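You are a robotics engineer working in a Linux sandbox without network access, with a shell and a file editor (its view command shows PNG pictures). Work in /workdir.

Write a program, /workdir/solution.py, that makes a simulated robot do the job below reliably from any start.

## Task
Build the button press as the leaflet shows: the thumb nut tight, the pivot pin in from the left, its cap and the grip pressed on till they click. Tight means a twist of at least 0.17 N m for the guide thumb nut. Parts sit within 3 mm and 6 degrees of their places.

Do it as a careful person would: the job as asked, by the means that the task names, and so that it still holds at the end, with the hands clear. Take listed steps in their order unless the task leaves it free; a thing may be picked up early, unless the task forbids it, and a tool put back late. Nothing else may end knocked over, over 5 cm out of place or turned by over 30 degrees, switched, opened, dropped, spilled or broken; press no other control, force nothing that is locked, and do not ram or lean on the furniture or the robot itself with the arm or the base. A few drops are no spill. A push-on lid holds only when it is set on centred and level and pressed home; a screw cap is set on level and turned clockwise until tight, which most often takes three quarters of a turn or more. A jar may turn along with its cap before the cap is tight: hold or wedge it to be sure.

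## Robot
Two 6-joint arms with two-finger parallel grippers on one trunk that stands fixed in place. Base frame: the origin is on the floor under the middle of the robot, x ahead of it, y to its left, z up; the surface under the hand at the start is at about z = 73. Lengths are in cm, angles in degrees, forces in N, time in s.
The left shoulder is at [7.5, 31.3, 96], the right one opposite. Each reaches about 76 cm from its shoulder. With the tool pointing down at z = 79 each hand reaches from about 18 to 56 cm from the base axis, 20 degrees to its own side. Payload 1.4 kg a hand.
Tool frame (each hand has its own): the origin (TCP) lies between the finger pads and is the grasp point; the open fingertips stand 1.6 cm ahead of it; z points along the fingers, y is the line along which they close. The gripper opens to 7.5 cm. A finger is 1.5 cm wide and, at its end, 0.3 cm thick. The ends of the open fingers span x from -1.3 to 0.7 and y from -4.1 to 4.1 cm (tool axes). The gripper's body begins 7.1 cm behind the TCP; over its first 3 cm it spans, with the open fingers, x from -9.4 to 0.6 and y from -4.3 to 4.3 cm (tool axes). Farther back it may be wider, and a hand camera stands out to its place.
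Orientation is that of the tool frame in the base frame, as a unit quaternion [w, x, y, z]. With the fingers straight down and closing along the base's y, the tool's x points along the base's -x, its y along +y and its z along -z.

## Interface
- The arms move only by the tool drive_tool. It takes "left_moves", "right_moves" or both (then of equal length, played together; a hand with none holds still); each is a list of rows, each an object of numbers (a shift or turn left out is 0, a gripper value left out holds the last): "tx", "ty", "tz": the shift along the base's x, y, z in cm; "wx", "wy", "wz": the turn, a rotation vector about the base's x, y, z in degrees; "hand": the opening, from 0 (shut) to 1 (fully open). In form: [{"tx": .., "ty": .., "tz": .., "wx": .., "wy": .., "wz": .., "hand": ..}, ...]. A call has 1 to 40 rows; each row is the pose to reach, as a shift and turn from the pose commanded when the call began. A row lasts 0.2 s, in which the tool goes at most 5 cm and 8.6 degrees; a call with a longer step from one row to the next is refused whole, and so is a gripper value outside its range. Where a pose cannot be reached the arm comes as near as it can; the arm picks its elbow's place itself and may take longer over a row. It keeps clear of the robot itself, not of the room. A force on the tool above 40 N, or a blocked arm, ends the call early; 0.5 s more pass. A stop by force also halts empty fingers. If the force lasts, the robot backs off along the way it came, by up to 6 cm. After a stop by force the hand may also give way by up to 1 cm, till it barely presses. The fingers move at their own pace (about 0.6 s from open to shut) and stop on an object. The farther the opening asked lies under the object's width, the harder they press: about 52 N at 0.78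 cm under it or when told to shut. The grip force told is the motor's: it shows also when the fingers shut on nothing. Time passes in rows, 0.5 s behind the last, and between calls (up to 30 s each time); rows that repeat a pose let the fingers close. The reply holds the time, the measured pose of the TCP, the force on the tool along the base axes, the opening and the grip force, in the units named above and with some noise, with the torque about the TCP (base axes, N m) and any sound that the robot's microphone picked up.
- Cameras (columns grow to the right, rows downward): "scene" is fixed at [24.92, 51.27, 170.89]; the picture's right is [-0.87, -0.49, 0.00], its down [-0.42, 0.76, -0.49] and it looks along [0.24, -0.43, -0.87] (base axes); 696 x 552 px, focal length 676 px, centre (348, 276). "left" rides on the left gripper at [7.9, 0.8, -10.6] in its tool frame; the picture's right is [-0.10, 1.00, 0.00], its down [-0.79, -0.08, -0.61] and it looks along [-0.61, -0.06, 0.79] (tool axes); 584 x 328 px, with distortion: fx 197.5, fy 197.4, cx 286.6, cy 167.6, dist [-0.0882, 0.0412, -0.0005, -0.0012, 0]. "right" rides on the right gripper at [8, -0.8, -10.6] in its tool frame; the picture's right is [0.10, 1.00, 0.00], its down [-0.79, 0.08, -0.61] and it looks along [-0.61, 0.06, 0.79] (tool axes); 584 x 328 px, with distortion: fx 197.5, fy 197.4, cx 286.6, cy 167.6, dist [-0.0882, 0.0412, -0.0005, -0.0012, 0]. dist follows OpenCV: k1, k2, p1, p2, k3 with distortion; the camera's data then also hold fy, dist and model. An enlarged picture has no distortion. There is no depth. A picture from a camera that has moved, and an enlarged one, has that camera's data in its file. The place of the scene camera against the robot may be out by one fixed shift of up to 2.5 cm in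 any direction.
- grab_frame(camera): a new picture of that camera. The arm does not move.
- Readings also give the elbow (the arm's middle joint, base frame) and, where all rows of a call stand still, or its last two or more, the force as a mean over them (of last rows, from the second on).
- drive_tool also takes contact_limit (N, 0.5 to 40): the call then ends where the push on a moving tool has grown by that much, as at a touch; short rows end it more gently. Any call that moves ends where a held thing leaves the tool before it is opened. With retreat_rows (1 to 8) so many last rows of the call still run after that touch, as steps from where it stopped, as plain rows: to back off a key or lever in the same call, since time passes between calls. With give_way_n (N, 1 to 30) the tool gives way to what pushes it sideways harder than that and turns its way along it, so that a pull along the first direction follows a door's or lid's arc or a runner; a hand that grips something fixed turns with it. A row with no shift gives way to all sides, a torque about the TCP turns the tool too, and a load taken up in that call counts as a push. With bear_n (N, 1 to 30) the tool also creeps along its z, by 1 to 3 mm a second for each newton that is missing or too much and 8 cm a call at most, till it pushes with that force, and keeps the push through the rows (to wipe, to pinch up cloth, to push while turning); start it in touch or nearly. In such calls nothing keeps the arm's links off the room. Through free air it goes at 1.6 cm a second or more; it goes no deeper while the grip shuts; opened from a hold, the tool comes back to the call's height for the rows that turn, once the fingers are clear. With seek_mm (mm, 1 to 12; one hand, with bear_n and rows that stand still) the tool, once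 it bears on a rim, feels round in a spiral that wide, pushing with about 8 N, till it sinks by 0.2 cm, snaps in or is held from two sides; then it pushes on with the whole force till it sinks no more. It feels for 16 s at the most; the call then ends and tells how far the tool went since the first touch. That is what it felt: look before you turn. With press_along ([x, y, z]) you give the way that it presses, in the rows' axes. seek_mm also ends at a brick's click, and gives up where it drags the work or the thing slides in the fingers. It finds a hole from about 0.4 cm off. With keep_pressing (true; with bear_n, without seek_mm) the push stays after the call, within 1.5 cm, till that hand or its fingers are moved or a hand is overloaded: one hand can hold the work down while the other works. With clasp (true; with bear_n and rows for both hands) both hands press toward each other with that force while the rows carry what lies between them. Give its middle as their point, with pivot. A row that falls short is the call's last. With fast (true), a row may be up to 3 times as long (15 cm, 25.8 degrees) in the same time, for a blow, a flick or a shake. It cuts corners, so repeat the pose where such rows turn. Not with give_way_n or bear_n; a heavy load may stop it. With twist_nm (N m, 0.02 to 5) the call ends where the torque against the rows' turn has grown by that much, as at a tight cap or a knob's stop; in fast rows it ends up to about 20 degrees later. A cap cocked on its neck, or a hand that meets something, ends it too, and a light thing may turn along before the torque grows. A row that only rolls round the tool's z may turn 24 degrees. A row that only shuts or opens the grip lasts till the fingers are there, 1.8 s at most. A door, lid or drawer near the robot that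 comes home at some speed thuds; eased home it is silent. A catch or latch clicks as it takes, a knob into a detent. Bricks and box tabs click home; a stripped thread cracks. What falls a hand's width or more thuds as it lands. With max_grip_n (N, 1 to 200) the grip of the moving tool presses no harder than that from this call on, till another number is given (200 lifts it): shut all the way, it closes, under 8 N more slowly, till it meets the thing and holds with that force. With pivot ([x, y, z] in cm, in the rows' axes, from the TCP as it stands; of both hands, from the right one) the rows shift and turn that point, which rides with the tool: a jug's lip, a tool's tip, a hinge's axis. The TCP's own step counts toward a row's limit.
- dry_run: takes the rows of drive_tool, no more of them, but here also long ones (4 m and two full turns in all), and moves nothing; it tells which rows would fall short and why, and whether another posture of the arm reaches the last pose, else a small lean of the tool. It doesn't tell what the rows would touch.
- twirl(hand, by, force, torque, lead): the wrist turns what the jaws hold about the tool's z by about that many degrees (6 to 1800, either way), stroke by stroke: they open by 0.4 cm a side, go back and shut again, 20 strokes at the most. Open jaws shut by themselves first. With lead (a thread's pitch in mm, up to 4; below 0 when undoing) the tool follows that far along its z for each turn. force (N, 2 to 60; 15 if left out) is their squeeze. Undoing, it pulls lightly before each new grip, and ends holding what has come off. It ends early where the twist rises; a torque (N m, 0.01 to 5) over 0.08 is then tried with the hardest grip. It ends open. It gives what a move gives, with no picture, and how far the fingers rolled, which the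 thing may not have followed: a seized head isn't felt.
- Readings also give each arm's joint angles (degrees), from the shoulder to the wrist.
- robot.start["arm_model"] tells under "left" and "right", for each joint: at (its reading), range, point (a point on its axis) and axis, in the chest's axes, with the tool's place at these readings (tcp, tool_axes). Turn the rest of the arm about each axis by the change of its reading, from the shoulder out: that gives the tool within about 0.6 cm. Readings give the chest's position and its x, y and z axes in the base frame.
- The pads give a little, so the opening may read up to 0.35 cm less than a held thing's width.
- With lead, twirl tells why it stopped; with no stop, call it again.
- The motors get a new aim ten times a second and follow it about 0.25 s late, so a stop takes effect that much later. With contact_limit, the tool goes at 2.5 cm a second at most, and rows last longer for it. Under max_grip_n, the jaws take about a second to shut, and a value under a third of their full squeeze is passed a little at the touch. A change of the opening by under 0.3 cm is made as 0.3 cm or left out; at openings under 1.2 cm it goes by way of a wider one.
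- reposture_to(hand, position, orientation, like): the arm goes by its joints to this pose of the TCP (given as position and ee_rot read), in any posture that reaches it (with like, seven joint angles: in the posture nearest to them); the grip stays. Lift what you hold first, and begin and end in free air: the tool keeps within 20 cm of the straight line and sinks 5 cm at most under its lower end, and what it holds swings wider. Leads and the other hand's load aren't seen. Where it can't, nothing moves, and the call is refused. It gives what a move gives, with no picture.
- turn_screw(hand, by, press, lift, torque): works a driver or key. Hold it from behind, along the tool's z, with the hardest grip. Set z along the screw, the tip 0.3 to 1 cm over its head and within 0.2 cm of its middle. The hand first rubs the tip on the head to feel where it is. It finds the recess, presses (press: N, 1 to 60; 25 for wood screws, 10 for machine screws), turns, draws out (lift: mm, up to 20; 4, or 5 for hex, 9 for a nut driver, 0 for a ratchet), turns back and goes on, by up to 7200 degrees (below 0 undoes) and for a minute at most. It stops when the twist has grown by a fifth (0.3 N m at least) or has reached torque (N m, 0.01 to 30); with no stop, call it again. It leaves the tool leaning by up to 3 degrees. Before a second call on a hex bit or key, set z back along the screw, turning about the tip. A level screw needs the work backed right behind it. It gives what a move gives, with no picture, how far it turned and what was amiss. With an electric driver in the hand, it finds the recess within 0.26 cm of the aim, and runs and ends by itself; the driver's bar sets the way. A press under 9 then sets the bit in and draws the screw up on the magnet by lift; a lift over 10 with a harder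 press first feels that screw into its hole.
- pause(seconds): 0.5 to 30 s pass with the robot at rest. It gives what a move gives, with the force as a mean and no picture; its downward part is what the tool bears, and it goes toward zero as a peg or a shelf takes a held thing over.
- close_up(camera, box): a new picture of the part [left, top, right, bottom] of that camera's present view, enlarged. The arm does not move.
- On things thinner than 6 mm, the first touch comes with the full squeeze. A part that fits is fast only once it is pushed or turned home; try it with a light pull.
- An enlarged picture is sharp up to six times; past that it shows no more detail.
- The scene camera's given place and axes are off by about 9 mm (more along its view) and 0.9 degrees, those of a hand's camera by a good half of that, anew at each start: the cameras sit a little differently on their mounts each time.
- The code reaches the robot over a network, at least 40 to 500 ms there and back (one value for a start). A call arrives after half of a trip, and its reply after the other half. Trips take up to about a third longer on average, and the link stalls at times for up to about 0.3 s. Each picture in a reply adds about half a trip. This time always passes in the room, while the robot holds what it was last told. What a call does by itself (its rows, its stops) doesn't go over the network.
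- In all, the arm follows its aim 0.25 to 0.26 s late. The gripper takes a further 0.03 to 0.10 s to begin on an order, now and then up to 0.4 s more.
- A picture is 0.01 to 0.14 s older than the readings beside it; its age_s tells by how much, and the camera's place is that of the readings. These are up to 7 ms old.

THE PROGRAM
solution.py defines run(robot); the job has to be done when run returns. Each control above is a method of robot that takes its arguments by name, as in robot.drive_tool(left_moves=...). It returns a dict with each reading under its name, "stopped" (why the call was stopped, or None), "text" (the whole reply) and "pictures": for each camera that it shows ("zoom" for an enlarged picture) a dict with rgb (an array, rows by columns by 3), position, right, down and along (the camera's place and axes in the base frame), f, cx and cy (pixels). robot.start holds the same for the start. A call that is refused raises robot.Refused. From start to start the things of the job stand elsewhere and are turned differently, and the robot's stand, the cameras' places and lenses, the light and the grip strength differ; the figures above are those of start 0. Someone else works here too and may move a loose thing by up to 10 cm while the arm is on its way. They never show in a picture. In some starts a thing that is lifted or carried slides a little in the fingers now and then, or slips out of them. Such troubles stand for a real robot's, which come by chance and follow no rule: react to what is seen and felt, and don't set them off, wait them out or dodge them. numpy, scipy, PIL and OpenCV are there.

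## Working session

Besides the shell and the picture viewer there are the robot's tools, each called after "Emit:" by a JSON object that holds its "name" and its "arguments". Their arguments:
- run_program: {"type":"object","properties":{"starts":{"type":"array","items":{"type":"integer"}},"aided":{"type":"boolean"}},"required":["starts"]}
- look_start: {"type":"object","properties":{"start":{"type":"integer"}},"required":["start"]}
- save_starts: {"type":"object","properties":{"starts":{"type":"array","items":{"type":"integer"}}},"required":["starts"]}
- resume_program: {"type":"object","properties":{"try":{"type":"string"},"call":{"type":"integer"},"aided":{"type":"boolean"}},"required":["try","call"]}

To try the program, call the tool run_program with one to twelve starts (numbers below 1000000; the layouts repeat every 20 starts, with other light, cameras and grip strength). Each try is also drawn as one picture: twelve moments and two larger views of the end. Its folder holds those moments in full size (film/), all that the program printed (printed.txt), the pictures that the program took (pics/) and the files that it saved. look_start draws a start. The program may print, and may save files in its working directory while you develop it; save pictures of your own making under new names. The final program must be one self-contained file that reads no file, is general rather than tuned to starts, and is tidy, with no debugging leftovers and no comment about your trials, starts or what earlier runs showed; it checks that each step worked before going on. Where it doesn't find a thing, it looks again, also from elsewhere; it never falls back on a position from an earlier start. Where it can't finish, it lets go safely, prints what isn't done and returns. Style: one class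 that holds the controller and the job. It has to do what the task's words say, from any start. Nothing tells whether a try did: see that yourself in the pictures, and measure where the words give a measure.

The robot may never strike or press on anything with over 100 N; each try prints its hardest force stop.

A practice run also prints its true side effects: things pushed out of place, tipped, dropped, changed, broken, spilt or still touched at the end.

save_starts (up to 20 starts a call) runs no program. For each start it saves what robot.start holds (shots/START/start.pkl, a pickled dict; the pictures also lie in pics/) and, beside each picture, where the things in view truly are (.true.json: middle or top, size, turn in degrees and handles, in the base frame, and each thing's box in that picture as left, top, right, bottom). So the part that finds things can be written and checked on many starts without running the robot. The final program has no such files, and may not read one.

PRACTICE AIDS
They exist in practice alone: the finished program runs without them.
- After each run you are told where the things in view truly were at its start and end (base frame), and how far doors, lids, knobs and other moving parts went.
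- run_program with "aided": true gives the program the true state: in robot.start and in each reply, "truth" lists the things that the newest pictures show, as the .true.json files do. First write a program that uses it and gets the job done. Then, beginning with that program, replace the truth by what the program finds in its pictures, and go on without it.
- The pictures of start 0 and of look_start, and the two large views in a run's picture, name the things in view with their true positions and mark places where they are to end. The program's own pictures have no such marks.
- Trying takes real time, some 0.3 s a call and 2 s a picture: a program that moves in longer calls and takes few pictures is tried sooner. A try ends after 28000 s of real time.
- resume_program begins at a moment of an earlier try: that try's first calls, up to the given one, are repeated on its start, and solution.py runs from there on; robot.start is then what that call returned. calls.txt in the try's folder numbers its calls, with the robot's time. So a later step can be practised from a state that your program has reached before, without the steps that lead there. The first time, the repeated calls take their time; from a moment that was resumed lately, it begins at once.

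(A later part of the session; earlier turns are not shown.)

```bash
cd /workdir; cat src/d_core.py
```

```text
# ---------------------------------------------------------------- the controller and the job

# What the pictures teach, in blocks of six numbers: each arm's joint offsets, backlash, passing play,
# camera mount and the place of its load, then the scene camera's place and the frame's place.
BLOCKS = {name: slice(6 * i, 6 * i + 6) for i, name in enumerate(
    [f'{hand} {kind}' for hand in SIDE for kind in ('joints', 'backlash', 'play', 'mount', 'load')] + ['scene', 'frame'])}
PLAY = .13
LOOSE = trust_of(1.5, 1.5, 1.5, 4, 4, 4)


class PressBuilder:
    def __init__(self, robot):
        self.robot = robot
        self.state = np.zeros(6 * len(BLOCKS))
        arm = [1, 1, 1, 2.5, 2.5, 3] + [.1] * 6 + [PLAY] * 6 + [.4, .4, .4, .5, .5, .5] + [0] * 6
        self.spread = np.diag(np.array(arm * 2 + [1.5, 1.5, 2, 1, 1, 1] + [5, 5, .2, .1, .1, 10]) ** 2)
        self.read, self.gap, self.reply, self.heard = {}, {}, None, ''
        self.flank = {hand: np.zeros(6) for hand in SIDE}
        self.note(robot.start)
        self.aim = {hand: forward(hand, q) for hand, q in self.read.items()}
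        self.lag = {hand: np.array([[-.45, -.9, -.6, -.5, -.55, -.3], [.45, .7, .5, .6, .55, .3]]) for hand in SIDE}
        self.lens = robot.start['pictures']
        self.mounts = {hand: inverse(self.aim[hand]) @ self.told_camera(self.lens[hand]) for hand in SIDE}
        self.frame_anchor = None
        self.loose = {}
        self.seated = {}
        self.held = {}
        self.fixtures = []
        self.random = np.random.default_rng(0)

    # ------------------------------------------------------------ readings and estimates

    def note(self, reply):
        """Takes in the readings of a reply."""
        self.reply = reply
        self.heard += ''.join(line for line in reply.get('text', '').splitlines() if line.startswith('heard'))
        for hand in SIDE:
            if hand + '_position' in reply:
                R = Rotation.from_quat(np.roll(reply[hand + '_ee_rot'], -1)).as_matrix()
                self.note_pose(hand, pose(R, reply[hand + '_position']))
                self.gap[hand] = reply[hand + '_finger_gap']
        return reply

    def note_pose(self, hand, T):
        q = joints_for(hand, T)[0]
        kept = np.exp(-np.maximum(np.abs(q - self.read.get(hand, q)) - .08, 0) / 3)
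        play = BLOCKS[hand + ' play']
        self.state[play] *= kept
        self.spread[play] *= kept[:, None]
        self.spread[:, play] *= kept
        self.spread[play, play] += np.diag(PLAY ** 2 * (1 - kept ** 2))
        self.read[hand] = q

    @staticmethod
    def told_camera(picture):
        axes = np.array([picture['right'], picture['down'], picture['along']]).T
        return pose(Rotation.from_matrix(axes).as_matrix(), picture['position'])

    def note_flanks(self, hand):
        """Works out on which side of its backlash each joint's torque holds it."""
        q = self.read[hand]
        lead = joints_for(hand, self.aim[hand])[0] - q - self.lag[hand].mean(0)
        torque = STIFFNESS * np.radians(lead + give(hand, q, (-3.8, 0, -10), 7.5 * Z)) + [0, 5, 4, 0, 0, 0]
        self.flank[hand] = np.tanh(torque / .25)

    def offsets(self, hand):
        return self.state[BLOCKS[hand + ' joints']]

    def joints(self, hand, state=None):
        """The true joint angles."""
        state = self.state if state is None else state
        offsets, backlash, play = (state[..., BLOCKS[f'{hand} {kind}']] for kind in ('joints', 'backlash', 'play'))
        return self.read[hand] + offsets + play - (.2 + backlash) * self.flank[hand]

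    def lead(self, hand):
        """By how much each joint's aim leads it."""
        return joints_for(hand, self.aim[hand])[0] + self.offsets(hand) - self.joints(hand)

    def tool(self, hand):
        return forward(hand, self.joints(hand))

    def mount(self, hand, state=None):
        return nudge(self.mounts[hand], (self.state if state is None else state)[..., BLOCKS[hand + ' mount']])

    def camera(self, name, state=None):
        state = self.state if state is None else state
        if name == 'scene':
            return nudge(self.told_camera(self.lens[name]), state[..., BLOCKS[name]])
        return forward(name, self.joints(name, state)) @ self.mount(name, state)

    def frame(self, state=None):
        return nudge(self.frame_anchor, (self.state if state is None else state)[..., BLOCKS['frame']])

    def unsettle_frame(self, cm, degrees, guess=None):
        """Allows for the frame having slid or turned on the table."""
        block = BLOCKS['frame']
        if guess is not None:
            slid = between(self.frame(), guess)
            self.frame_anchor = self.frame() @ pose(turn(2, slid[5]), [slid[0], slid[1], 0])
            self.state[block] = 0
        self.spread[block, block] += np.diag([cm, cm, 0, 0, 0, degrees]) ** 2

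    def learn(self, predict, seen, information, floor):
        """Kalman update from a pose seen by a camera; a pose that is too surprising is refused."""
        noise = np.linalg.inv(information + .01 * LOOSE) + floor
        state, steps = self.state.copy(), .01 * np.r_[np.zeros((1, len(self.state))), np.eye(len(self.state))]
        for _ in range(3):
            errors = between(seen, predict(state + steps))
            J = (errors[1:] - errors[0]).T / .01
            surprise = J @ (state - self.state) - errors[0]
            weight = np.linalg.inv(J @ self.spread @ J.T + noise)
            gain = self.spread @ J.T @ weight
            state = self.state + gain @ surprise
        if surprise @ weight @ surprise > 45:
            return False
        rest = np.eye(len(state)) - gain @ J
        self.state, self.spread = state, rest @ self.spread @ rest.T + gain @ noise @ gain.T
        return True

    def load(self, hand, state=None):
        """The pose of the part in a hand."""
        state = self.state if state is None else state
        return nudge(self.camera(hand, state) @ self.held[hand][1], state[..., BLOCKS[hand + ' load']])

    def in_hand(self, hand):
        """The held part's pose in tool axes."""
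        return inverse(self.tool(hand)) @ self.load(hand)

    def slip(self, hand, cm, degrees):
        """Covariance of a slip of the held part between the fingers."""
        pinch, lever = np.array(PARTS[self.held[hand][0]].hold) + .7 * Z, np.eye(6)
        lever[:3, 3:] = np.radians(np.cross(pinch, np.eye(3))).T
        J = lever @ np.kron(np.eye(2), self.in_hand(hand)[:3, :3].T) * [cm, .25 * cm, cm, .35 * degrees, degrees, .35 * degrees]
        return J @ J.T

    def unsettle_load(self, hand, cm, degrees):
        block = BLOCKS[hand + ' load']
        self.spread[block, block] += self.slip(hand, cm, degrees)

    def note_load(self, hand, name, T):
        """Starts the estimate of a part that the fingers have closed on at T."""
        block, P = BLOCKS[hand + ' load'], inverse(self.tool(hand)) @ T
        self.held[hand] = name, inverse(self.mount(hand)) @ shift(-apply(P, PARTS[name].hold) * Y) @ P
        self.state[block] = self.spread[block] = self.spread[:, block] = 0
        self.unsettle_load(hand, .2, 1.5)

    def place_of(self, name):
        """Where a part is now."""
        for hand, (held, _) in self.held.items():
            if held == name:
                return self.load(hand)
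        return self.frame() @ self.seated[name] if name in self.seated else self.loose[name]

    # ------------------------------------------------------------ pictures

    def look(self, name, point=None, radius=0.):
        """A view of that camera, enlarged so that it shows about radius cm around the point."""
        lens = self.lens[name]
        size = np.array(lens['rgb'].shape[1::-1])
        middle = half = size / 2
        if point is not None:
            seen = apply(inverse(self.camera(name)), point)
            seen[2] = max(seen[2], 3.)
            ray = seen[:2] / seen[2]
            k1, k2 = lens.get('dist', (0, 0))[:2]
            squared = min(ray @ ray, 2.)
            half = size / 2 * np.clip(2 * lens['f'] * radius / seen[2] / size[1], 1 / 6, 1)
            middle = [lens['cx'], lens['cy']] + lens['f'] * ray * (1 + k1 * squared + k2 * squared ** 2)
            middle = np.clip(middle, half, size - half)
        box = [int(round(edge)) for edge in np.r_[middle - half, middle + half]]
        picture = self.note(self.robot.close_up(camera=name, box=box))['pictures']['zoom']
        if name in SIDE:
            self.note_pose(name, self.told_camera(picture) @ inverse(self.mounts[name]))
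        return dict(make_view(picture, self.camera(name)), name=name)

    def cover(self, camera, without=()):
        """What may hide things from a camera."""
        shapes = [moved(self.tool(hand), finger_shape(self.gap[hand])) for hand in SIDE]
        shapes += [shadow_of(self.arm_boxes(hand)[1:]) for hand in SIDE if hand != camera]
        known = [*self.seated, *self.loose, *(name for name, _ in self.held.values())]
        shapes += [moved(self.place_of(name), PARTS[name].shape) for name in known if name in PARTS and name not in without]
        if 'frame' not in without:
            shapes.append(moved(self.frame(), FRAME_SHAPE))
        return join(*shapes)

    def covered(self, view, *without):
        return dict(view, camera=self.camera(view['name']), cover=self.cover(view['name'], without))

    def see_frame(self, view, reach=0.):
        """Corrects the estimates from the frame's edges in a view; reach is how far off they may be."""
        name, T, view = view['name'], self.frame(), self.covered(view, 'frame')
        match = fit(FRAME_SHAPE, T, view, LOOSE, (7, 4, 2, 1))
        if reach or match.score < .4:
            eye = view['camera']
            rolled = [eye @ pose(turn(2, a)) @ inverse(eye) @ T for a in (0, -2.5, 2.5, -5, 5)]
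            found = search(FRAME_SHAPE, rolled, view, max(reach, 1.2), LOOSE, (0, 3, 14), cell=3, tries=5)
            match = max(match, found, key=lambda m: m.score)
        if match.score < .36 or match.count < 60:
            return False
        measured = inverse(view['camera']) @ match.pose
        for _ in range(2):
            if self.learn(lambda state: inverse(self.camera(name, state)) @ self.frame(state), measured,
                          match.information, np.diag([.01, .01, .01, .03, .03, .03]) ** 2):
                return True
            if match.score < .45:
                break
            self.unsettle_frame(.7, 3)
        return False

    def see_fingers(self, hand):
        """Corrects the hand camera's mount from a view of the fingers."""
        view = self.look(hand, apply(self.tool(hand), (0, 0, -.5)), 3.6)
        guesses = [shift(view['camera'][:3, 2] * depth) @ self.tool(hand) for depth in (0, -.6, .6)]
        match = search(finger_edges(self.gap[hand]), guesses, view, 1.2, trust_of(.5, .5, .5, .6, .6, .6), (0, 0, 0), cell=4)
        return match.score > .6 and self.learn(lambda state: inverse(self.mount(hand, state)), inverse(view['camera']) @ match.pose,
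                                                match.information, np.diag([.03, .02, .03, .15, .15, .15]) ** 2)

    # ------------------------------------------------------------ free room

    def arm_boxes(self, hand):
        T, shoulder, elbow, cuff, wrist = chain(hand, self.joints(hand))
        side, wide = SIDE[hand], self.gap[hand] / 2
        boxes = [box_of((-2.5, .7), (-wide - .8, wide + .8), (-1.4, 1.6)), box_of((-6, .7), (-wide - 2, wide + 2), (-4, -1.4)),
                 box_of((-9.4, .7), (-max(4.3, wide + 3.3), max(4.3, wide + 3.3)), (-10.1, -4)), post(3.4, (-21, -10), -4.4),
                 box_of((7.3, 10.1), (.8 * side - 1.4, .8 * side + 1.4), (-13.1, -10.3)), box_of((-1, 8), (-1, 1), (-13, -11.8))]
        motor = arm_balls(hand, self.joints(hand))[-1]
        return boxes_at(T, boxes) + [bar(shoulder, elbow, 4.3), bar(elbow, cuff, 4.3), bar(cuff, wrist, 3.6), bar(wrist, motor, 3.3)]

    def obstacles(self, hand, without=()):
        """Boxes around all that this hand must not touch."""
        level = self.frame()[2, 3]
        boxes = [box_of((0, 120), (-120, 120), (level - 20, level)), box_of((-30, 16), (-22, 22), (50, 102)), *self.fixtures]
        if 'frame' not in without:
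            boxes += boxes_at(self.frame(), FRAME_BOXES)
        if 'arm' not in without:
            boxes += self.arm_boxes(OTHER[hand])
        for name in [*self.seated, *self.loose]:
            if name not in without:
                boxes += boxes_at(self.place_of(name), PARTS[name].boxes if name in PARTS else [box_of(*BLOCK_SIZE)])
        return boxes

    def load_balls(self, hand):
        """Balls along the part that a hand holds."""
        if hand not in self.held:
            return np.zeros((0, 5))
        rows = []
        for box in boxes_at(self.in_hand(hand), PARTS[self.held[hand][0]].boxes):
            radius = box.half.min()
            spans = [np.linspace(radius - half, half - radius, 1 + int(2 * half / max(radius, 1)) * (half > radius)) for half in box.half]
            rows += [(*p, radius, .3) for p in apply(box.pose, np.stack(np.meshgrid(*spans), -1).reshape(-1, 3))]
        return np.array(rows)

    def room(self, hand, q, gap, boxes, loaded=False):
        """Spare room at joint angles: as a share of what is ample for close work, and in cm."""
        balls = hand_balls(hand, gap)
        if loaded:
            balls = np.r_[balls, self.load_balls(hand)]
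        links = arm_balls(hand, q)
        points = apply(forward(hand, q), balls[:, :3])
        spare = distance(np.concatenate([points, links], -2), boxes) - np.r_[balls[:, 3], [LINK_RADIUS] * links.shape[-2]]
        share = (spare / np.r_[balls[:, 4], [1.5] * links.shape[-2]]).min(-1)
        camera = points[..., len(hand_balls(hand, gap)) - 1, None, :]
        own = np.linalg.norm(links[..., :6, :] - camera, axis=-1).min(-1) - 6
        return np.minimum(share, own), np.minimum(spare.min(-1), 3 * own)

    def spare_angle(self, hand, q):
        q = q - self.offsets(hand)
        return np.minimum(np.minimum(q - LOWEST, HIGHEST - q).min(-1), (q[..., 2] - ELBOW_BEND - 18) / 2)

    def reach(self, hand, T):
        """Joint angles for true tool poses, and the degrees that are spare."""
        q, spare = joints_for(hand, T)
        return q, np.where(spare < -10, spare, self.spare_angle(hand, q))

    def way_out(self, hand, q, gap, boxes):
        """A short straight way from close work to free air."""
        T = forward(hand, q)
        share, cm = self.room(hand, q, gap, boxes, True)
        if cm > 2:
            return q[None]
        back = -T[:3, 2]
        flat = unit(back * [1, 1, 0])
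        ways = unit([back, Z, back + Z, flat + .3 * Z, flat, back + .6 * T[:3, 0], back - .6 * T[:3, 0], -X + .3 * Z, -X + Z])
        qs, spare = self.reach(hand, shift(ways[:, None] * np.arange(15)[:, None]) @ T)
        shares, cms = self.room(hand, qs, gap, boxes, True)
        good = np.minimum.accumulate(np.minimum(spare - min(1, spare[0, 0]), shares - min(.1, share - .2)), 1) >= 0
        worth = np.where(good, np.minimum(cms, 2.2) + np.minimum.accumulate(np.minimum(shares, 1), 1) - .03 * np.arange(15), -99)
        way, steps = np.unravel_index(worth.argmax(), worth.shape)
        return qs[way, :steps + 1]

    def route(self, hand, start, goal, gap, boxes):
        """Corners of a way through free air between two postures."""
        ends = self.room(hand, np.array([start, goal]), gap, boxes, True)[1]

        def free(a, b):
            qs = np.linspace(a, b, 3 + int(np.abs((b - a) * [1, 1, 1, .6, .5, .3]).sum() / 3.5))
            apart = [np.abs(qs - end).max(1) for end in (start, goal)]
            need = np.minimum(3., np.minimum(ends[0] - .25 + .08 * apart[0], ends[1] - .25 + .08 * apart[1]))
            return all((self.room(hand, qs[k::3], gap, boxes, True)[1] > need[k::3]).all() for k in range(3))

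        if free(start, goal):
            return [start, goal]
        trees = [[[start]], [[goal]]]
        for width in (8, 15, 22, 30, 40, 50):
            vias = start + self.random.random((70, 1)) * (goal - start) + self.random.normal(size=(70, 6)) * width * [.6, .8, 1, 1, 1, 1]
            vias[:, 1] -= .6 * width
            vias = vias[(self.spare_angle(hand, vias) > 3) & (np.abs(vias[:, 0]) < 100)]
            vias = vias[self.room(hand, vias, gap, boxes, True)[1] > 3.5]
            for via in sorted(vias, key=lambda v: np.linalg.norm(v - start) + np.linalg.norm(v - goal))[:20]:
                ways = []
                for tree in trees:
                    near = sorted(tree[1:], key=lambda way: np.linalg.norm(way[-1] - via))[:2]
                    way = next((way + [via] for way in tree[:1] + near if free(way[-1], via)), None)
                    if way:
                        tree.append(way)
                        ways.append(way)
                if len(ways) == 2:
                    return ways[0] + ways[1][-2::-1]
        raise Trouble(f'no free way for the {hand} hand')

    # ------------------------------------------------------------ motion

    def drive(self, aims, gaps=None, **options):
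        """Plays aims (for each hand, poses as the motors read them) and gaps as rows; tells whether all were played."""
        count = len(next(iter(aims.values())))
        paths, sources = {hand: [] for hand in aims}, []
        for i in range(count):
            steps = {hand: (paths[hand][-1] if i else self.aim[hand], aims[hand][i]) for hand in aims}
            sizes = np.array([np.linalg.norm(between(*step).reshape(2, 3), axis=1) for step in steps.values()])
            sources += [i] * (1 + int((sizes / [4.8, 8.3]).max()))
            for hand, step in steps.items():
                paths[hand] += list(blend(*step, sources.count(i)))
        for first in range(0, len(sources), 40):
            moves, chunk = {}, slice(first, first + 40)
            for hand, path in paths.items():
                rows, origin = np.array(path[chunk]), self.aim[hand]
                values = np.c_[rows[:, :3, 3] - origin[:3, 3], rotvec(rows[:, :3, :3] @ origin[:3, :3].T)]
                if gaps and hand in gaps:
                    values = np.c_[values, np.clip(np.broadcast_to(gaps[hand], count)[sources[chunk]] / FULL_GAP, 0, 1)]
                moves[hand + '_moves'] = [dict(zip(('tx', 'ty', 'tz', 'wx', 'wy', 'wz', 'hand'), row)) for row in values.tolist()]
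            reply = self.note(self.robot.drive_tool(**moves, **options))
            for hand, path in paths.items():
                self.aim[hand] = forward(hand, self.read[hand]) if reply['stopped'] else path[chunk][-1]
                self.note_flanks(hand)
            if reply['stopped']:
                return False
        return True

    def aims_for(self, hand, qs):
        """Joint aims that lead the joints through qs by as much as their friction holds them back."""
        at = self.joints(hand) - self.offsets(hand)
        aim = at + self.lag[hand].mean(0)
        aims, ways = [], np.zeros(6)
        for q in qs - self.offsets(hand):
            going = np.abs(q - at) > .06
            ways = np.where(going, np.sign(q - at), ways)
            at = np.where(going, q, at)
            aim = np.where(going, at + np.where(ways > 0, self.lag[hand][1], self.lag[hand][0]), aim)
            aims.append(np.clip(aim, LOWEST - 1, HIGHEST + 1))
        return np.array(aims), ways

    def follow(self, hand, qs, gap=None, free=True, **options):
        """Goes through joint angles, a row each; in free air it learns how far the joints lag."""
        before = self.joints(hand)
        aims, ways = self.aims_for(hand, qs)
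        done = self.drive({hand: forward(hand, aims)}, None if gap is None else {hand: gap}, **options)
        if done and free:
            lag, lead = self.lag[hand], self.lead(hand)
            for j in np.flatnonzero(ways):
                edge = int(ways[j] > 0)
                stuck = abs(self.joints(hand)[j] - before[j]) < .12 and len(qs) < 3
                change = np.clip(lead[j] - lag[edge, j], -.6, .6)
                lag[:, j] += change * np.where(np.arange(2) == edge, .5, 0 if stuck else .2)
                lag[1 - edge, j] = lag[edge, j] - ways[j] * np.clip(lag[1, j] - lag[0, j], .3, 3)
            np.clip(lag, -2.5, 2.5, lag)
        return done

    @staticmethod
    def paced(hand, corners, speed=1.):
        """Rows along a way through joint angles, starting and ending gently."""
        dense = np.vstack([np.linspace(a, b, 30) for a, b in zip(corners, corners[1:])])
        T = forward(hand, dense)
        steps = between(T[:-1], T[1:]).reshape(-1, 2, 3)
        length = np.r_[0, np.cumsum((np.linalg.norm(steps, axis=2) / [4.4, 7.6]).max(1) + 1e-9)] / speed
        count = int(np.ceil(length[-1] + 1.2))
        pace = np.minimum(np.minimum(np.arange(count) + 1, count - np.arange(count)) * .4, 1)
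        marks = np.cumsum(pace) / pace.sum() * length[-1]
        return np.array([np.interp(marks, length, column) for column in dense.T]).T

    def travel(self, hand, goal, gap=None, without=()):
        """Goes to a posture around all obstacles, and sets the fingers' gap on the way."""
        boxes = self.obstacles(hand, without)
        for _ in range(3):
            out = self.way_out(hand, self.joints(hand), self.gap[hand], boxes)
            into = self.way_out(hand, goal, self.gap[hand] if gap is None else gap, boxes)[::-1]
            corners = self.route(hand, out[-1], into[0], max(self.gap[hand], gap or 0), boxes)
            first = self.paced(hand, out, .4) if len(out) > 1 else out[:0]
            rest = np.vstack([self.paced(hand, corners)] + ([self.paced(hand, into, .3)] if len(into) > 1 else []))
            if gap is None or not len(first):
                done = self.follow(hand, np.r_[first, rest], gap)
            else:
                done = self.follow(hand, first) and self.follow(hand, rest, gap)
            if done:
                return
            self.check_load(hand)
        raise Trouble(f'the {hand} hand was stopped on its way')

    def check_load(self, hand):
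        if hand in self.held and self.gap[hand] < PARTS[self.held[hand][0]].width - .7:
            raise Trouble(f'the {self.held.pop(hand)[0]} slipped out of the {hand} hand')

    def slide(self, hand, T, step=.8, gap=None, free=True, **options):
        """Moves the tool straight to a pose."""
        here = self.tool(hand)
        size = np.linalg.norm(between(here, T).reshape(2, 3), axis=1) / [step, 4 * step]
        return self.follow(hand, joints_for(hand, blend(here, T, 1 + int(size.max())))[0], gap, free, **options)

    def correct(self, hand, T, point, axis=None, within=.06, force=None):
        """One small step that takes a point of the tool to where the pose T has it; False if it is there already.

        Joints stick below a fifth of a degree, so only those with more to do are moved."""
        weight = np.diag([1 / within] * 3 + [1 / .9] * 3)
        if axis is not None:
            weight[:3, :3] -= .6 * np.outer(axis, axis) / within
        q, here = self.joints(hand), self.tool(hand)
        error = weight @ np.r_[apply(T, point) - apply(here, point), rotvec(T[:3, :3] @ here[:3, :3].T)]
        J, choices = weight @ jacobian(hand, q, point), []
        for pattern in range(1, 64):
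            used = (pattern >> np.arange(6)) & 1 > 0
            step = np.zeros(6)
            step[used] = np.linalg.lstsq(J[:, used], error, rcond=1e-3)[0]
            if np.abs(step[used]).min() > .17:
                choices.append((np.sum((error - J @ step) ** 2) + .13 ** 2 * np.sum(J[:, used] ** 2), step))
        if not choices or np.linalg.norm(error.reshape(2, 3), axis=1).max() < 1:
            return False
        q = q + min(choices, key=lambda choice: choice[0])[1]
        if force is None:
            self.follow(hand, q[None])
        else:
            self.push(hand, forward(hand, q), point, [force])
        return True

    def settle(self, hand, T, point=(0, 0, 0), axis=None, within=.06, tries=4):
        """Corrects the tool till a point of it is where the pose T has it; along axis it may be further off."""
        for _ in range(tries):
            if not self.correct(hand, T, point, axis, within):
                break

    def push(self, hand, T, point, forces, torque=(0, 0, 0), **options):
        """Aims at the tool poses T while a point of the tool pushes with the forces, a row each."""
        return self.drive({hand: self.pushing(hand, T, point, forces, torque)}, **options)

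    def pushing(self, hand, T, point, forces, torque=(0, 0, 0)):
        qs = np.broadcast_to(joints_for(hand, T)[0], (len(forces), 6))
        leads = [give(hand, q, point, force, torque) for q, force in zip(qs, forces)]
        return forward(hand, np.clip(self.aims_for(hand, qs)[0] + leads, LOWEST - 1, HIGHEST + 1))

    def force(self, hand, point=(0, 0, 0)):
        """The force with which a point of the tool pushes, as the joints' lag tells it."""
        q, lag, (low, high) = self.read[hand], self.lead(hand), self.lag[hand]
        per_newton = np.array([give(hand, q, point, axis) for axis in np.eye(3)]).T / (high - low)[:, None]
        return np.linalg.lstsq(per_newton, (lag - (low + high) / 2) / (high - low), rcond=None)[0]

    def wrench(self, hand, point=(0, 0, 0)):
        """The force and the torque (N m) about a point of the tool that the joints' lag tells of."""
        J = jacobian(hand, self.read[hand], point)
        J[:3] = np.degrees(J[:3]) / 100
        low, high = self.lag[hand]
        lag = np.radians(self.lead(hand) - (low + high) / 2)
        scale = np.array([5, 5, 5, .6, .6, .6])
        A = (J * scale[:, None]).T / STIFFNESS[:, None] / np.radians(.5)
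        return scale * np.linalg.solve(A.T @ A + np.eye(6), A.T @ lag / np.radians(.5))

    def set_gap(self, hand, gap, **options):
        self.drive({hand: self.aim[hand][None]}, {hand: gap}, **options)

    def park(self, hand):
        """Folds an arm away to its side."""
        self.travel(hand, np.array([50. * SIDE[hand], -55, 135, 45, 0, 0]))

    # ------------------------------------------------------------ viewpoints

    def viewpoints(self, hand, point, distances, count=400, without=()):
        """Postures in free air from which the hand's camera looks at a point."""
        draw = self.random.uniform
        R = tool_axes(heading(point - arm_base(hand)) + draw(-70, 70, count), draw(-5, 75, count), draw(-90, 90, count))
        eye = (pose(R) @ self.mount(hand))[:, :3]
        sight = unit(eye[..., 2] - .25 * eye[..., 1])
        q, spare = self.reach(hand, pose(R, point - sight * draw(*distances, (count, 1)) - eye[..., 3]))
        q = q[spare > 5]
        return q[self.room(hand, q, self.gap[hand], self.obstacles(hand, without), True)[1] > 3]

    def calibrate(self, hand, count=5):
        """Learns an arm's errors from views of its fingers and of the frame."""
        centre = apply(self.frame(), (0, 4, 13))
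        choices = self.viewpoints(hand, centre, (23, 32), 900)
        choices = choices[forward(hand, choices)[:, 2, 3] > TABLE + 19]
        taken, good, mounted = [], 0, False
        while good < count:
            if len(taken) > 2 * count or not len(choices):
                raise Trouble(f'the {hand} camera does not see the frame')
            near = np.abs(choices - self.joints(hand)).max(1)
            novel = np.min([np.linalg.norm((choices - q) * [2, 1, 1, 1, 1.3, .8], axis=1) for q in taken], 0) if taken else 0
            taken.append(choices[np.argmax(novel - .5 * near)])
            self.travel(hand, taken[-1], 5.)
            mounted = mounted or self.see_fingers(hand)
            good += self.see_frame(self.look(hand, centre, 13), 4. if good < 2 else 0.)

    def watch(self, hand, point, marks):
        """Puts the free hand where its camera sees a point and some marks near it across this hand's line of sight."""
        helper = OTHER[hand]
        solids, line = self.cover(helper, [name for name, _ in self.held.values()])['solids'], point - self.camera(hand)[:3, 3]

        def worth(q):
            eye = (forward(helper, q) @ self.mount(helper))[:3, 3]
            seen = 1 - hidden(marks, eye, solids).mean()
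            return 3 * seen + np.sin(np.radians(angle(point - eye, line))) - np.linalg.norm(point - eye) / 30

        here = apply(inverse(self.camera(helper)), point)
        if np.abs(here[:2] / here[2] + [0, .3]).max() < .4 and here[2] > 0 and worth(self.joints(helper)) > 2.9:
            return True
        choices = self.viewpoints(helper, point, (16, 27), 700)
        choices = choices[self.room(helper, choices, self.gap[helper], self.arm_boxes(hand), True)[1] > 4][:60]
        for q in sorted(choices, key=lambda q: np.abs(q - self.joints(helper)).max() / 300 - worth(q))[:1]:
            self.travel(helper, q, None if helper in self.held else 6.)
        return len(choices) > 0
```

```bash
cd /workdir; cat src/e_parts.py
```

```text
    # ------------------------------------------------------------ planning grasps

    def costs(self, hand, name, T, grasps, seating, slack=0.):
        """For each grasp: the cost of taking the part at T or of leaving it there; infinite where it can't be done."""
        part = PARTS[name]
        if seating:
            rises = [T @ shift(0, 0, RELEASE.get(name, 0.)), T @ shift(0, 0, part.depth + .5)]
        else:
            rises = [T, shift(0, 0, LIFT.get(name, 1.5)) @ T]
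        tools = np.array([rises[0] @ grasps, rises[1] @ grasps, rises[0] @ grasps @ shift(0, 0, -2 if seating else -4)])
        q, spare = self.reach(hand, tools)
        spare = spare.min(0) + 3 * slack
        cost = np.where(spare > (3 if seating else 5), 2 * np.clip(1 - spare / 16, 0, 1) ** 2 + np.abs(q[0, ..., 4]) / 300, np.inf)
        if not seating:
            cost[np.abs(tools[0, ..., 2, 1]) > .1 + slack] = np.inf
        boxes = self.obstacles(hand, [name, 'arm'])
        for stage, gap in enumerate(part.width + np.array([1, 0, 1] if seating else [2, 0, 2])):
            left = np.isfinite(cost)
            if left.any():
                share = self.room(hand, q[stage][left], gap, boxes)[0]
                cost[left] += np.where(share > -slack, 1.5 * (1 - np.minimum(share, 1)) ** 2, np.inf)
        return cost

    def options(self, hand, name, T, seating=False, kinds=slice(None)):
        """The least cost of each kind of grasp at T, and the grasp that has it."""
        grasps = GRASPS[name][kinds]
        cost = self.costs(hand, name, T, grasps, seating)
        best = np.arange(len(grasps)), cost.argmin(1)
        return cost[best], grasps[best]

    def seating_costs(self, hand, name):
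        tilts = np.repeat(TILTS, len(GRASPS[name]) // len(TILTS))
        cost = self.options(hand, name, self.frame() @ PARTS[name].seat, True)[0]
        return cost + np.abs(tilts - TILT.get(name, 25)) / 60

    def spots(self, name, keep_off=()):
        """Free places on the table where a part may be set down, each as the part's pose."""
        grid = np.array([(x, y, self.frame()[2, 3]) for x in range(33, 62, 4) for y in range(-58, 43, 4)], float)
        boxes = self.obstacles('left', [name, 'arm'])[1:] + list(keep_off)
        rests = [resting(name, self.frame()[:3, :3] @ turn(2, a)) for a in REST_TURNS.get(name, [0])]
        places = np.array([shift(grid) @ rest for rest in rests]).reshape(-1, 4, 4)
        points = apply(places, corners_of(PARTS[name].boxes))
        free = np.minimum(distance(points, boxes).min(1), 3 + points[..., 0].min(1) - TABLE_FRONT)
        return places[free > 3.5], free[free > 3.5]

    def plan(self, name, hands=SIDE, detour=DETOUR):
        """The first leg of the best way to a part's seat: hand, grasp, and a place to set it down on the way or None."""
        takes = {hand: self.options(hand, name, self.loose[name]) for hand in SIDE}
        seats = {hand: self.seating_costs(hand, name) for hand in hands}
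        plans = [((takes[hand][0] + seat).min(), hand, takes[hand][1][(takes[hand][0] + seat).argmin()], None)
                 for hand, seat in seats.items()]
        places, free = self.spots(name)
        least = detour + min(cost.min() for cost, _ in takes.values()) + min(seat.min() for seat in seats.values())
        for place in places[np.argsort(self.reach_hints(name, places, takes, seats) - free / 9)][:14]:
            if min(plan[0] for plan in plans) < least + .7:
                break
            onward = min(self.leg(hand, name, place, seat)[0] for hand, seat in seats.items())
            for hand, (take, grasps) in takes.items() if np.isfinite(onward) else ():
                cost, kind, grasp = self.leg(hand, name, place, take)
                plans.append((detour + cost + onward, hand, grasps[kind], place @ grasp @ inverse(grasps[kind])))
        best = min(plans, key=lambda plan: plan[0])
        if not np.isfinite(best[0]):
            raise Trouble(f'no way to bring the {name} to its place')
        return best[1:]

    def leg(self, hand, name, place, other_end):
        """The best grasp at a place on the table, given what each kind of grasp costs at the leg's other end."""
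        kinds = np.argsort(other_end)[:10]
        kinds = kinds[np.isfinite(other_end[kinds])]
        if not len(kinds):
            return np.inf, 0, np.eye(4)
        cost, grasps = self.options(hand, name, place, False, kinds)
        best = (cost + other_end[kinds]).argmin()
        return cost[best] + other_end[kinds[best]], kinds[best], grasps[best]

    def reach_hints(self, name, places, takes, seats):
        """A quick guess, by reach alone, of what a detour by each place costs."""
        total = 0
        for ends in ({hand: take[0] for hand, take in takes.items()}, seats):
            hints = []
            for hand, cost in ends.items():
                kinds = np.argsort(cost)[:6]
                tools = places[:, None, None] @ GRASPS[name][kinds, ::2]
                spare = np.where(np.abs(tools[..., 2, 1]) < .2, self.reach(hand, tools)[1], -99).max(2)
                hints.append((np.minimum(cost[kinds], 50) + np.clip(2 - spare / 10, 0, 9) ** 2).min(1))
            total = total + np.min(hints, 0)
        return total

    # ------------------------------------------------------------ taking a part

    def see_loose(self, name, view, reach):
        """Corrects a loose part's place from a view."""
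        part, T, middle = PARTS[name], self.loose[name], middle_of(name)
        upright = part.spins is None and abs(T[2, 2]) > .9
        guesses = [T] if upright or reach < 1 else [swung(T, middle, a) for a in (0, -8, 8)]
        guesses = [shift(0, 0, rise) @ guess for guess in guesses for rise in ((0,) if reach < 1 else (0, -.5, .5))]
        match = search(part.shape, guesses, self.covered(view, name), reach, level_trust(T, 1, .01 if upright else 8),
                       middle, True, tries=3 + len(guesses))
        if match.score > .33 and match.count > 25:
            self.loose[name] = match.pose
        return match.score > .33 and match.count > 25

    def see_held(self, hand, camera=None):
        """Corrects the estimates from a view of the part in a hand, by default that of its own camera."""
        name, camera = self.held[hand][0], camera or hand
        part, T = PARTS[name], self.load(hand)
        ends = apply(T, [(0, 0, 0), np.array(part.hold) + Z])
        view = self.covered(self.look(camera, ends.mean(0), 1.8 + np.linalg.norm(ends[1] - ends[0]) / 2), name)
        pinch, closing, best = apply(T, np.array(part.hold) + .7 * Z), self.tool(hand)[:3, 1], None
        for turns, cm, degrees in (([0], .2, 2.5), ([0, -7, 7, -15, 15, -25, 25], .5, 4)):
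            trust = np.linalg.inv(self.slip(hand, cm, degrees) + np.diag([.1, .1, .1, .3, .3, .3]) ** 2)
            guesses = pose(rotation(np.outer(turns, closing)), pinch) @ shift(-pinch) @ T
            match = search(part.shape, guesses, view, 2.5 * cm, trust, part.hold, tries=3 + len(turns))
            if match.count > 25 and match.score > (.3 if best is None else best.score + .04):
                best = match
            if match.score > .42 or camera != hand:
                break
        if best is None:
            return False
        measured = inverse(view['camera']) @ best.pose
        sight = inverse(measured)[:3, 3]
        floor = np.diag([.02, .02, .02, .3, .3, .3]) ** 2
        floor[:3, :3] += np.outer(sight, sight) * .013 ** 2
        floor[3:, 3:] += np.eye(3) - np.outer(unit(sight), unit(sight))
        for _ in range(2):
            if self.learn(lambda state: inverse(self.camera(camera, state)) @ self.load(hand, state), measured, best.information, floor):
                return True
            if best.score < .4:
                break
            self.unsettle_load(hand, .5, 10)
        return False

    def clear_of(self, hand, q):
        """Parks the other arm if it is near that posture of this one."""
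        if self.room(hand, q, FULL_GAP, self.arm_boxes(OTHER[hand]))[1] < 3.5:
            self.park(OTHER[hand])

    def take(self, hand, name, grasp):
        """Takes a loose part; returns False if it is not where it was thought to be."""
        part = PARTS[name]
        gap = part.width + 2
        q = self.reach(hand, self.loose[name] @ grasp @ shift(0, 0, -4))[0]
        self.clear_of(hand, q)
        self.travel(hand, q, gap)
        for back, reach in ((1.8, 2.), (0, .6)):
            view = self.look(hand, apply(self.loose[name], middle_of(name)), 1.5 + back / 2 + size_of(name) / 2)
            if not self.see_loose(name, view, reach) and back:
                return False
            T = self.loose[name] @ grasp
            if self.reach(hand, T)[1] < 0:
                return False
            self.slide(hand, T @ shift(0, 0, -back), 1.)
            self.settle(hand, T @ shift(0, 0, -back), (0, 0, 1), within=.25 if back else .12, tries=3)
        self.set_gap(hand, 0, max_grip_n=SQUEEZE.get(name, 200))
        if not -.45 < self.gap[hand] - part.width < .25:
            self.set_gap(hand, gap)
            return False
        self.note_load(hand, name, self.loose.pop(name))
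        self.slide(hand, shift(0, 0, LIFT.get(name, 1.5) + .5) @ self.tool(hand), .6, free=False)
        self.check_load(hand)
        self.see_held(hand)
        return True

    def fitting(self, hand, T, seating):
        """The pose T, turned about the part's axis so that it suits the present grasp; None if no turn does."""
        name = self.held[hand][0]
        spins = pose(turn(2, np.arange(-180, 180, 5.) if PARTS[name].spins is None else [0]))
        cost = self.costs(hand, name, T, spins @ inverse(self.in_hand(hand)), seating, .7)
        return T @ spins[cost.argmin()] if np.isfinite(cost.min()) else None

    def carry(self, hand, T):
        """Takes the held part to a pose in free air."""
        q = self.reach(hand, T @ inverse(self.in_hand(hand)))[0]
        self.clear_of(hand, q)
        self.travel(hand, q)
        self.check_load(hand)
        self.unsettle_load(hand, .06, .7)

    def let_go(self, hand):
        """Takes the load off the arm and opens the fingers; returns where the part is left."""
        name = self.held[hand][0]
        T = self.load(hand)
        self.follow(hand, self.joints(hand)[None], free=False)
        self.set_gap(hand, PARTS[name].width + 1.2)
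        del self.held[hand]
        return T

    def set_down(self, hand, place=None):
        """Sets the held part down at a place on the table, or else at the nearest free one."""
        name = self.held[hand][0]
        places = self.spots(name)[0]
        near = self.place_of(name) if place is None else place
        places = places[np.argsort(np.linalg.norm(places[:, :3, 3] - near[:3, 3], axis=1))]
        fits = (self.fitting(hand, T, False) for T in ([] if place is None else [place]) + list(places))
        place = next((T for T in fits if T is not None), None)
        if place is None:
            raise Trouble(f'no place to set the {name} down')
        self.carry(hand, shift(0, 0, 1.5) @ place)
        self.see_held(hand)
        tools = shift(np.outer([1.1, .7, .4, .1, -.1, -.3, -.3, -.3], Z)) @ place @ inverse(self.in_hand(hand))
        self.push(hand, tools, (0, 0, 0), np.outer([0, 0, 0, .5, 1, 1.5, 2, 2], -Z))
        self.loose[name] = shift((self.let_go(hand) - place)[:3, 3] * [1, 1, 0]) @ place
        self.slide(hand, self.tool(hand) @ shift(0, 0, -3), .8)

    def fetch(self, name, hands=SIDE):
        """Gets a part into a hand that can seat it; returns the hand and the seat, turned to suit the grasp."""
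        detour = DETOUR
        for _ in range(7):
            hand, grasp, place = self.plan(name, hands, detour)
            if not self.take(hand, name, grasp):
                self.find_again(name, hand)
                continue
            seat = self.fitting(hand, self.frame() @ PARTS[name].seat, True) if place is None else None
            if seat is not None:
                return hand, inverse(self.frame()) @ seat
            self.set_down(hand, place)
            detour *= 2
        raise Trouble(f'the {name} could not be taken')

    # ------------------------------------------------------------ bringing a part to its seat

    def over_seat(self, hand, seat, height):
        """The tool pose that has the held part that high over a seat (given in the frame's axes)."""
        return self.frame() @ seat @ shift(np.multiply.outer(height, Z)) @ inverse(self.in_hand(hand))

    def off_seat(self, hand, seat):
        """The held part's shift and turn from a seat, in the seat's axes."""
        return between(self.frame() @ seat, self.load(hand))

    def sight(self, hand, seat, height):
        """Looks at the frame and at the held part, with both hands' cameras where the other one has them in view."""
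        self.check_load(hand)
        point, helper = apply(self.frame() @ seat, (0, 0, height)), OTHER[hand]
        seen = self.see_frame(self.look(hand, point, 12 if self.held[hand][0] == 'lever' else 7))
        self.see_held(hand)
        ray = apply(inverse(self.camera(helper)), point)
        if np.abs(ray[:2]).max() < .8 * ray[2] < 30 and self.see_frame(self.look(helper, point, 8)):
            self.see_held(hand, helper)
        elif not seen and not self.see_frame(self.look(hand, point, 12), 3):
            raise Lost('frame')

    def approach(self, hand, seat, height):
        """Carries the held part over its seat and has the other hand watch."""
        part = PARTS[self.held[hand][0]]
        self.carry(hand, self.frame() @ seat @ shift(0, 0, height + 1))
        marks = apply(self.frame() @ seat, [(0, 0, height + rise) for rise in (.2, .6, 1.1, .8 + part.hold[2] / 2)])
        self.watch(hand, marks[1], marks)

    def align(self, hand, seat, height, within, looks=2):
        """Brings the held part over a seat by sight."""
        for _ in range(looks):
            self.sight(hand, seat, height)
            off = self.off_seat(hand, seat) - [0, 0, height, 0, 0, 0]
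            T = self.over_seat(hand, seat, height)
            if self.reach(hand, T)[1] < -1:
                raise Trouble(f'the {hand} hand cannot reach the place of the {self.held[hand][0]}')
            far = np.linalg.norm(off[:3]) > .5 or np.linalg.norm(off[3:]) > 3
            if far:
                self.slide(hand, T, .5)
            self.settle(hand, T, self.in_hand(hand)[:3, 3], (self.frame() @ seat)[:3, 2], within)
            if not far:
                return

    def stroke(self, hand, seat, keys):
        """Moves the held part by keys of: rows, shift and turn from the seat, and force, all in the seat's axes."""
        keys = np.array([np.r_[0, self.off_seat(hand, seat), 0, 0, 0], *keys], float)
        marks = np.cumsum(keys[:, 0])
        rows = np.array([np.interp(np.arange(1, marks[-1] + 1), marks, column) for column in keys.T[1:]]).T
        T, P = self.frame() @ seat, self.in_hand(hand)
        self.push(hand, nudge(T, rows[:, :6]) @ inverse(P), P[:3, 3], rows[:, 6:] @ T[:3, :3].T)
        self.check_load(hand)
        self.unsettle_load(hand, .04, .7)
        return self.off_seat(hand, seat)

    def leanings(self, hand, seat, height):
        """Directions across the seat in which there is room to lean the held part, the surest first."""
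        name = self.held[hand][0]
        ahead = heading(inverse(self.in_hand(hand))[:3, 2])
        ways = turn(2, ahead + np.array([90, -90] if name == 'lever' else [90, -90, 180, 135, -135, 0]))[..., 0]
        leans = np.c_[0 * ways + height * Z, np.cross(Z, ways) * ENTRY[name][1]]
        q, spare = self.reach(hand, nudge(self.frame() @ seat, leans) @ inverse(self.in_hand(hand)))
        share = np.minimum(self.room(hand, q, self.gap[hand], self.obstacles(hand))[0], spare / 4)
        return ways[np.argsort(-np.minimum(share, .3), kind='stable')[:max(2, (share > 0).sum())]]

    def lean_in(self, hand, seat, mouth, way):
        """Leaning, the held part dips into its seat's mouth, is pushed against the wall and comes upright."""
        back, lean = ENTRY[self.held[hand][0]]
        self.stroke(hand, seat, [np.r_[rows, (mouth + height) * Z - way * back * behind, np.cross(Z, way) * lean * share, way * push - press * Z]
                                 for rows, behind, height, share, push, press in [
                                     (3, 1, .5, 1, 0, 0), (4, 1, 0, 1, 0, 3), (1, 1, 0, 1, 0, 4), (4, 0, -.1, 1, 1.8, 4),
                                     (1, 0, -.1, 1, 1.8, 4), (6, 0, -.1, -.2, 1, 4), (2, 0, -.2, 0, 0, 3)]])

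    def rock(self, hand, seat, newtons=4., twist=0.):
        """Wobbles the held part about its leading end while it is pushed along its seat's axis."""
        height = self.off_seat(hand, seat)[2] - .1
        keys = [np.r_[1, 0, 0, height, 2.5 * np.cos(a), 2.5 * np.sin(a), twist * np.sin(a / 2), 0, 0, -newtons]
                for a in np.arange(12) * np.pi / 3]
        return self.stroke(hand, seat, keys + [np.r_[2, 0, 0, height, 0, 0, 0, 0, 0, -newtons]])

    def enter(self, hand, seat, mouth, tries=9):
        """Feels the held part into its seat's mouth: straight at first, and leaning if that fails."""
        name = self.held[hand][0]
        deep = mouth - ENTERED.get(name, .4)
        for attempt in range(tries):
            self.align(hand, seat, mouth + .3, .06)
            if attempt and attempt % 2 == 0:
                ways = self.leanings(hand, seat, mouth)
                self.lean_in(hand, seat, mouth, ways[(attempt // 2 - 1) % len(ways)])
            else:
                aim, axis = seat @ shift(self.random.normal(size=3) * [.1, .1, 0] * (attempt > 1)), (self.frame() @ seat)[:3, 2]
                self.correct(hand, self.over_seat(hand, aim, mouth - .15), self.in_hand(hand)[:3, 3], axis, force=-axis)
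            off = self.off_seat(hand, seat)
            for least in (-.2, .1, .2):
                if deep < off[2] < mouth - least and np.hypot(*off[:2]) < .6:
                    off = self.rock(hand, seat, twist=3 * (name == 'guide'))
            if off[2] <= deep and np.hypot(*off[:2]) < .45:
                return
            self.slide(hand, self.over_seat(hand, seat @ shift(off[:3] * [1, 1, 0]), mouth + .7), .4, free=False)
        raise Trouble(f'the {name} does not go in')

    def lower(self, hand, seat, height, tries=3, newtons=3., twist=0.):
        """Pushes the held part along its seat's axis, rocking it where it sticks; tells whether it got to the height."""
        for attempt in range(tries):
            off = self.rock(hand, seat, newtons + attempt, twist) if attempt else self.off_seat(hand, seat)
            key = np.r_[off[:2] * .5, height, 0, 0, 0, 0, 0, -newtons]
            if off[2] > height + .12:
                off = self.stroke(hand, seat, [np.r_[3 + int(1.5 * (off[2] - height)), key], np.r_[2, key]])
            if off[2] < height + .15:
                break
        return off[2] < height + .3

    # ------------------------------------------------------------ pressing a part home with both hands

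    def strength(self, hand, q, way):
        """The force with which a hand can push that way before its aim leads it too far."""
        aim = q + give(hand, q, PINCH, 30 * way)
        if self.spare_angle(hand, aim) < -1:
            return 0.
        return 30 * MOST_LEAD / np.linalg.norm((forward(hand, aim) - forward(hand, q))[:3, 3])

    def brace(self, hand, name, way, enough):
        """Closes a hand on a seated part, in a posture from which it can push that way."""
        part = KNOB if name == 'grip' else PARTS[name]
        grasps = grasp_table(part).reshape(-1, 4, 4)
        q, spare = self.reach(hand, np.array([self.place_of(name) @ grasps @ shift(0, 0, -back) for back in (0, 2.5)]))
        able = np.flatnonzero(spare.min(0) > 3)
        share = self.room(hand, q[:, able], part.width + 1.2, self.obstacles(hand, [name]))[0].min(0)
        worth = [min(self.strength(hand, q[0, i], way), enough) + 6 * min(room, 1) + min(spare[:, i].min(), 12) / 4 if room > -.1 else 0
                 for i, room in zip(able, share)]
        if max(worth, default=0) < 15:
            raise Trouble(f'the {hand} hand cannot hold the {name}')
        best = able[np.argmax(worth)]
        self.travel(hand, q[1, best], part.width + 1.4)
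        self.see_frame(self.look(hand, self.place_of(name)[:3, 3], 10))
        self.slide(hand, self.place_of(name) @ grasps[best], .7)
        self.settle(hand, self.place_of(name) @ grasps[best], PINCH, within=.1)
        self.set_gap(hand, 0, max_grip_n=200)
        if abs(self.gap[hand] - part.width) > .5:
            raise Trouble(f'the {hand} hand did not get hold of the {name}')

    def press(self, hand, way, spared):
        """One hand pushes ever harder and the other holds against it, less the newtons spared; tells whether it snapped."""
        helper = OTHER[hand]
        starts = {arm: self.tool(arm) for arm in SIDE}
        most = {arm: self.strength(arm, self.joints(arm), sign * way) for arm, sign in ((hand, 1), (helper, -1))}

        def ramp(forces):
            against = np.clip(forces - spared, 0, most[helper])
            return self.drive({hand: self.pushing(hand, self.tool(hand), PINCH, np.outer(forces, way)),
                               helper: self.pushing(helper, self.tool(helper), PINCH, np.outer(-against, way))})

        self.heard, force = '', 0
        for level in np.linspace(8, min(most[hand], most[helper] + FRAME_BEARS, 42), 11):
            if not ramp(np.linspace(force, level, 5)[1:]):
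                break
            force = level
            if self.snapped() or max(np.linalg.norm((self.tool(arm) - starts[arm])[:3, 3]) for arm in SIDE) > 2.2:
                break
        if not self.reply['stopped']:
            ramp(np.linspace(force, 0, 8)[1:])
        return self.snapped()

    def snapped(self):
        return 'snap' in self.heard or 'click' in self.heard
```

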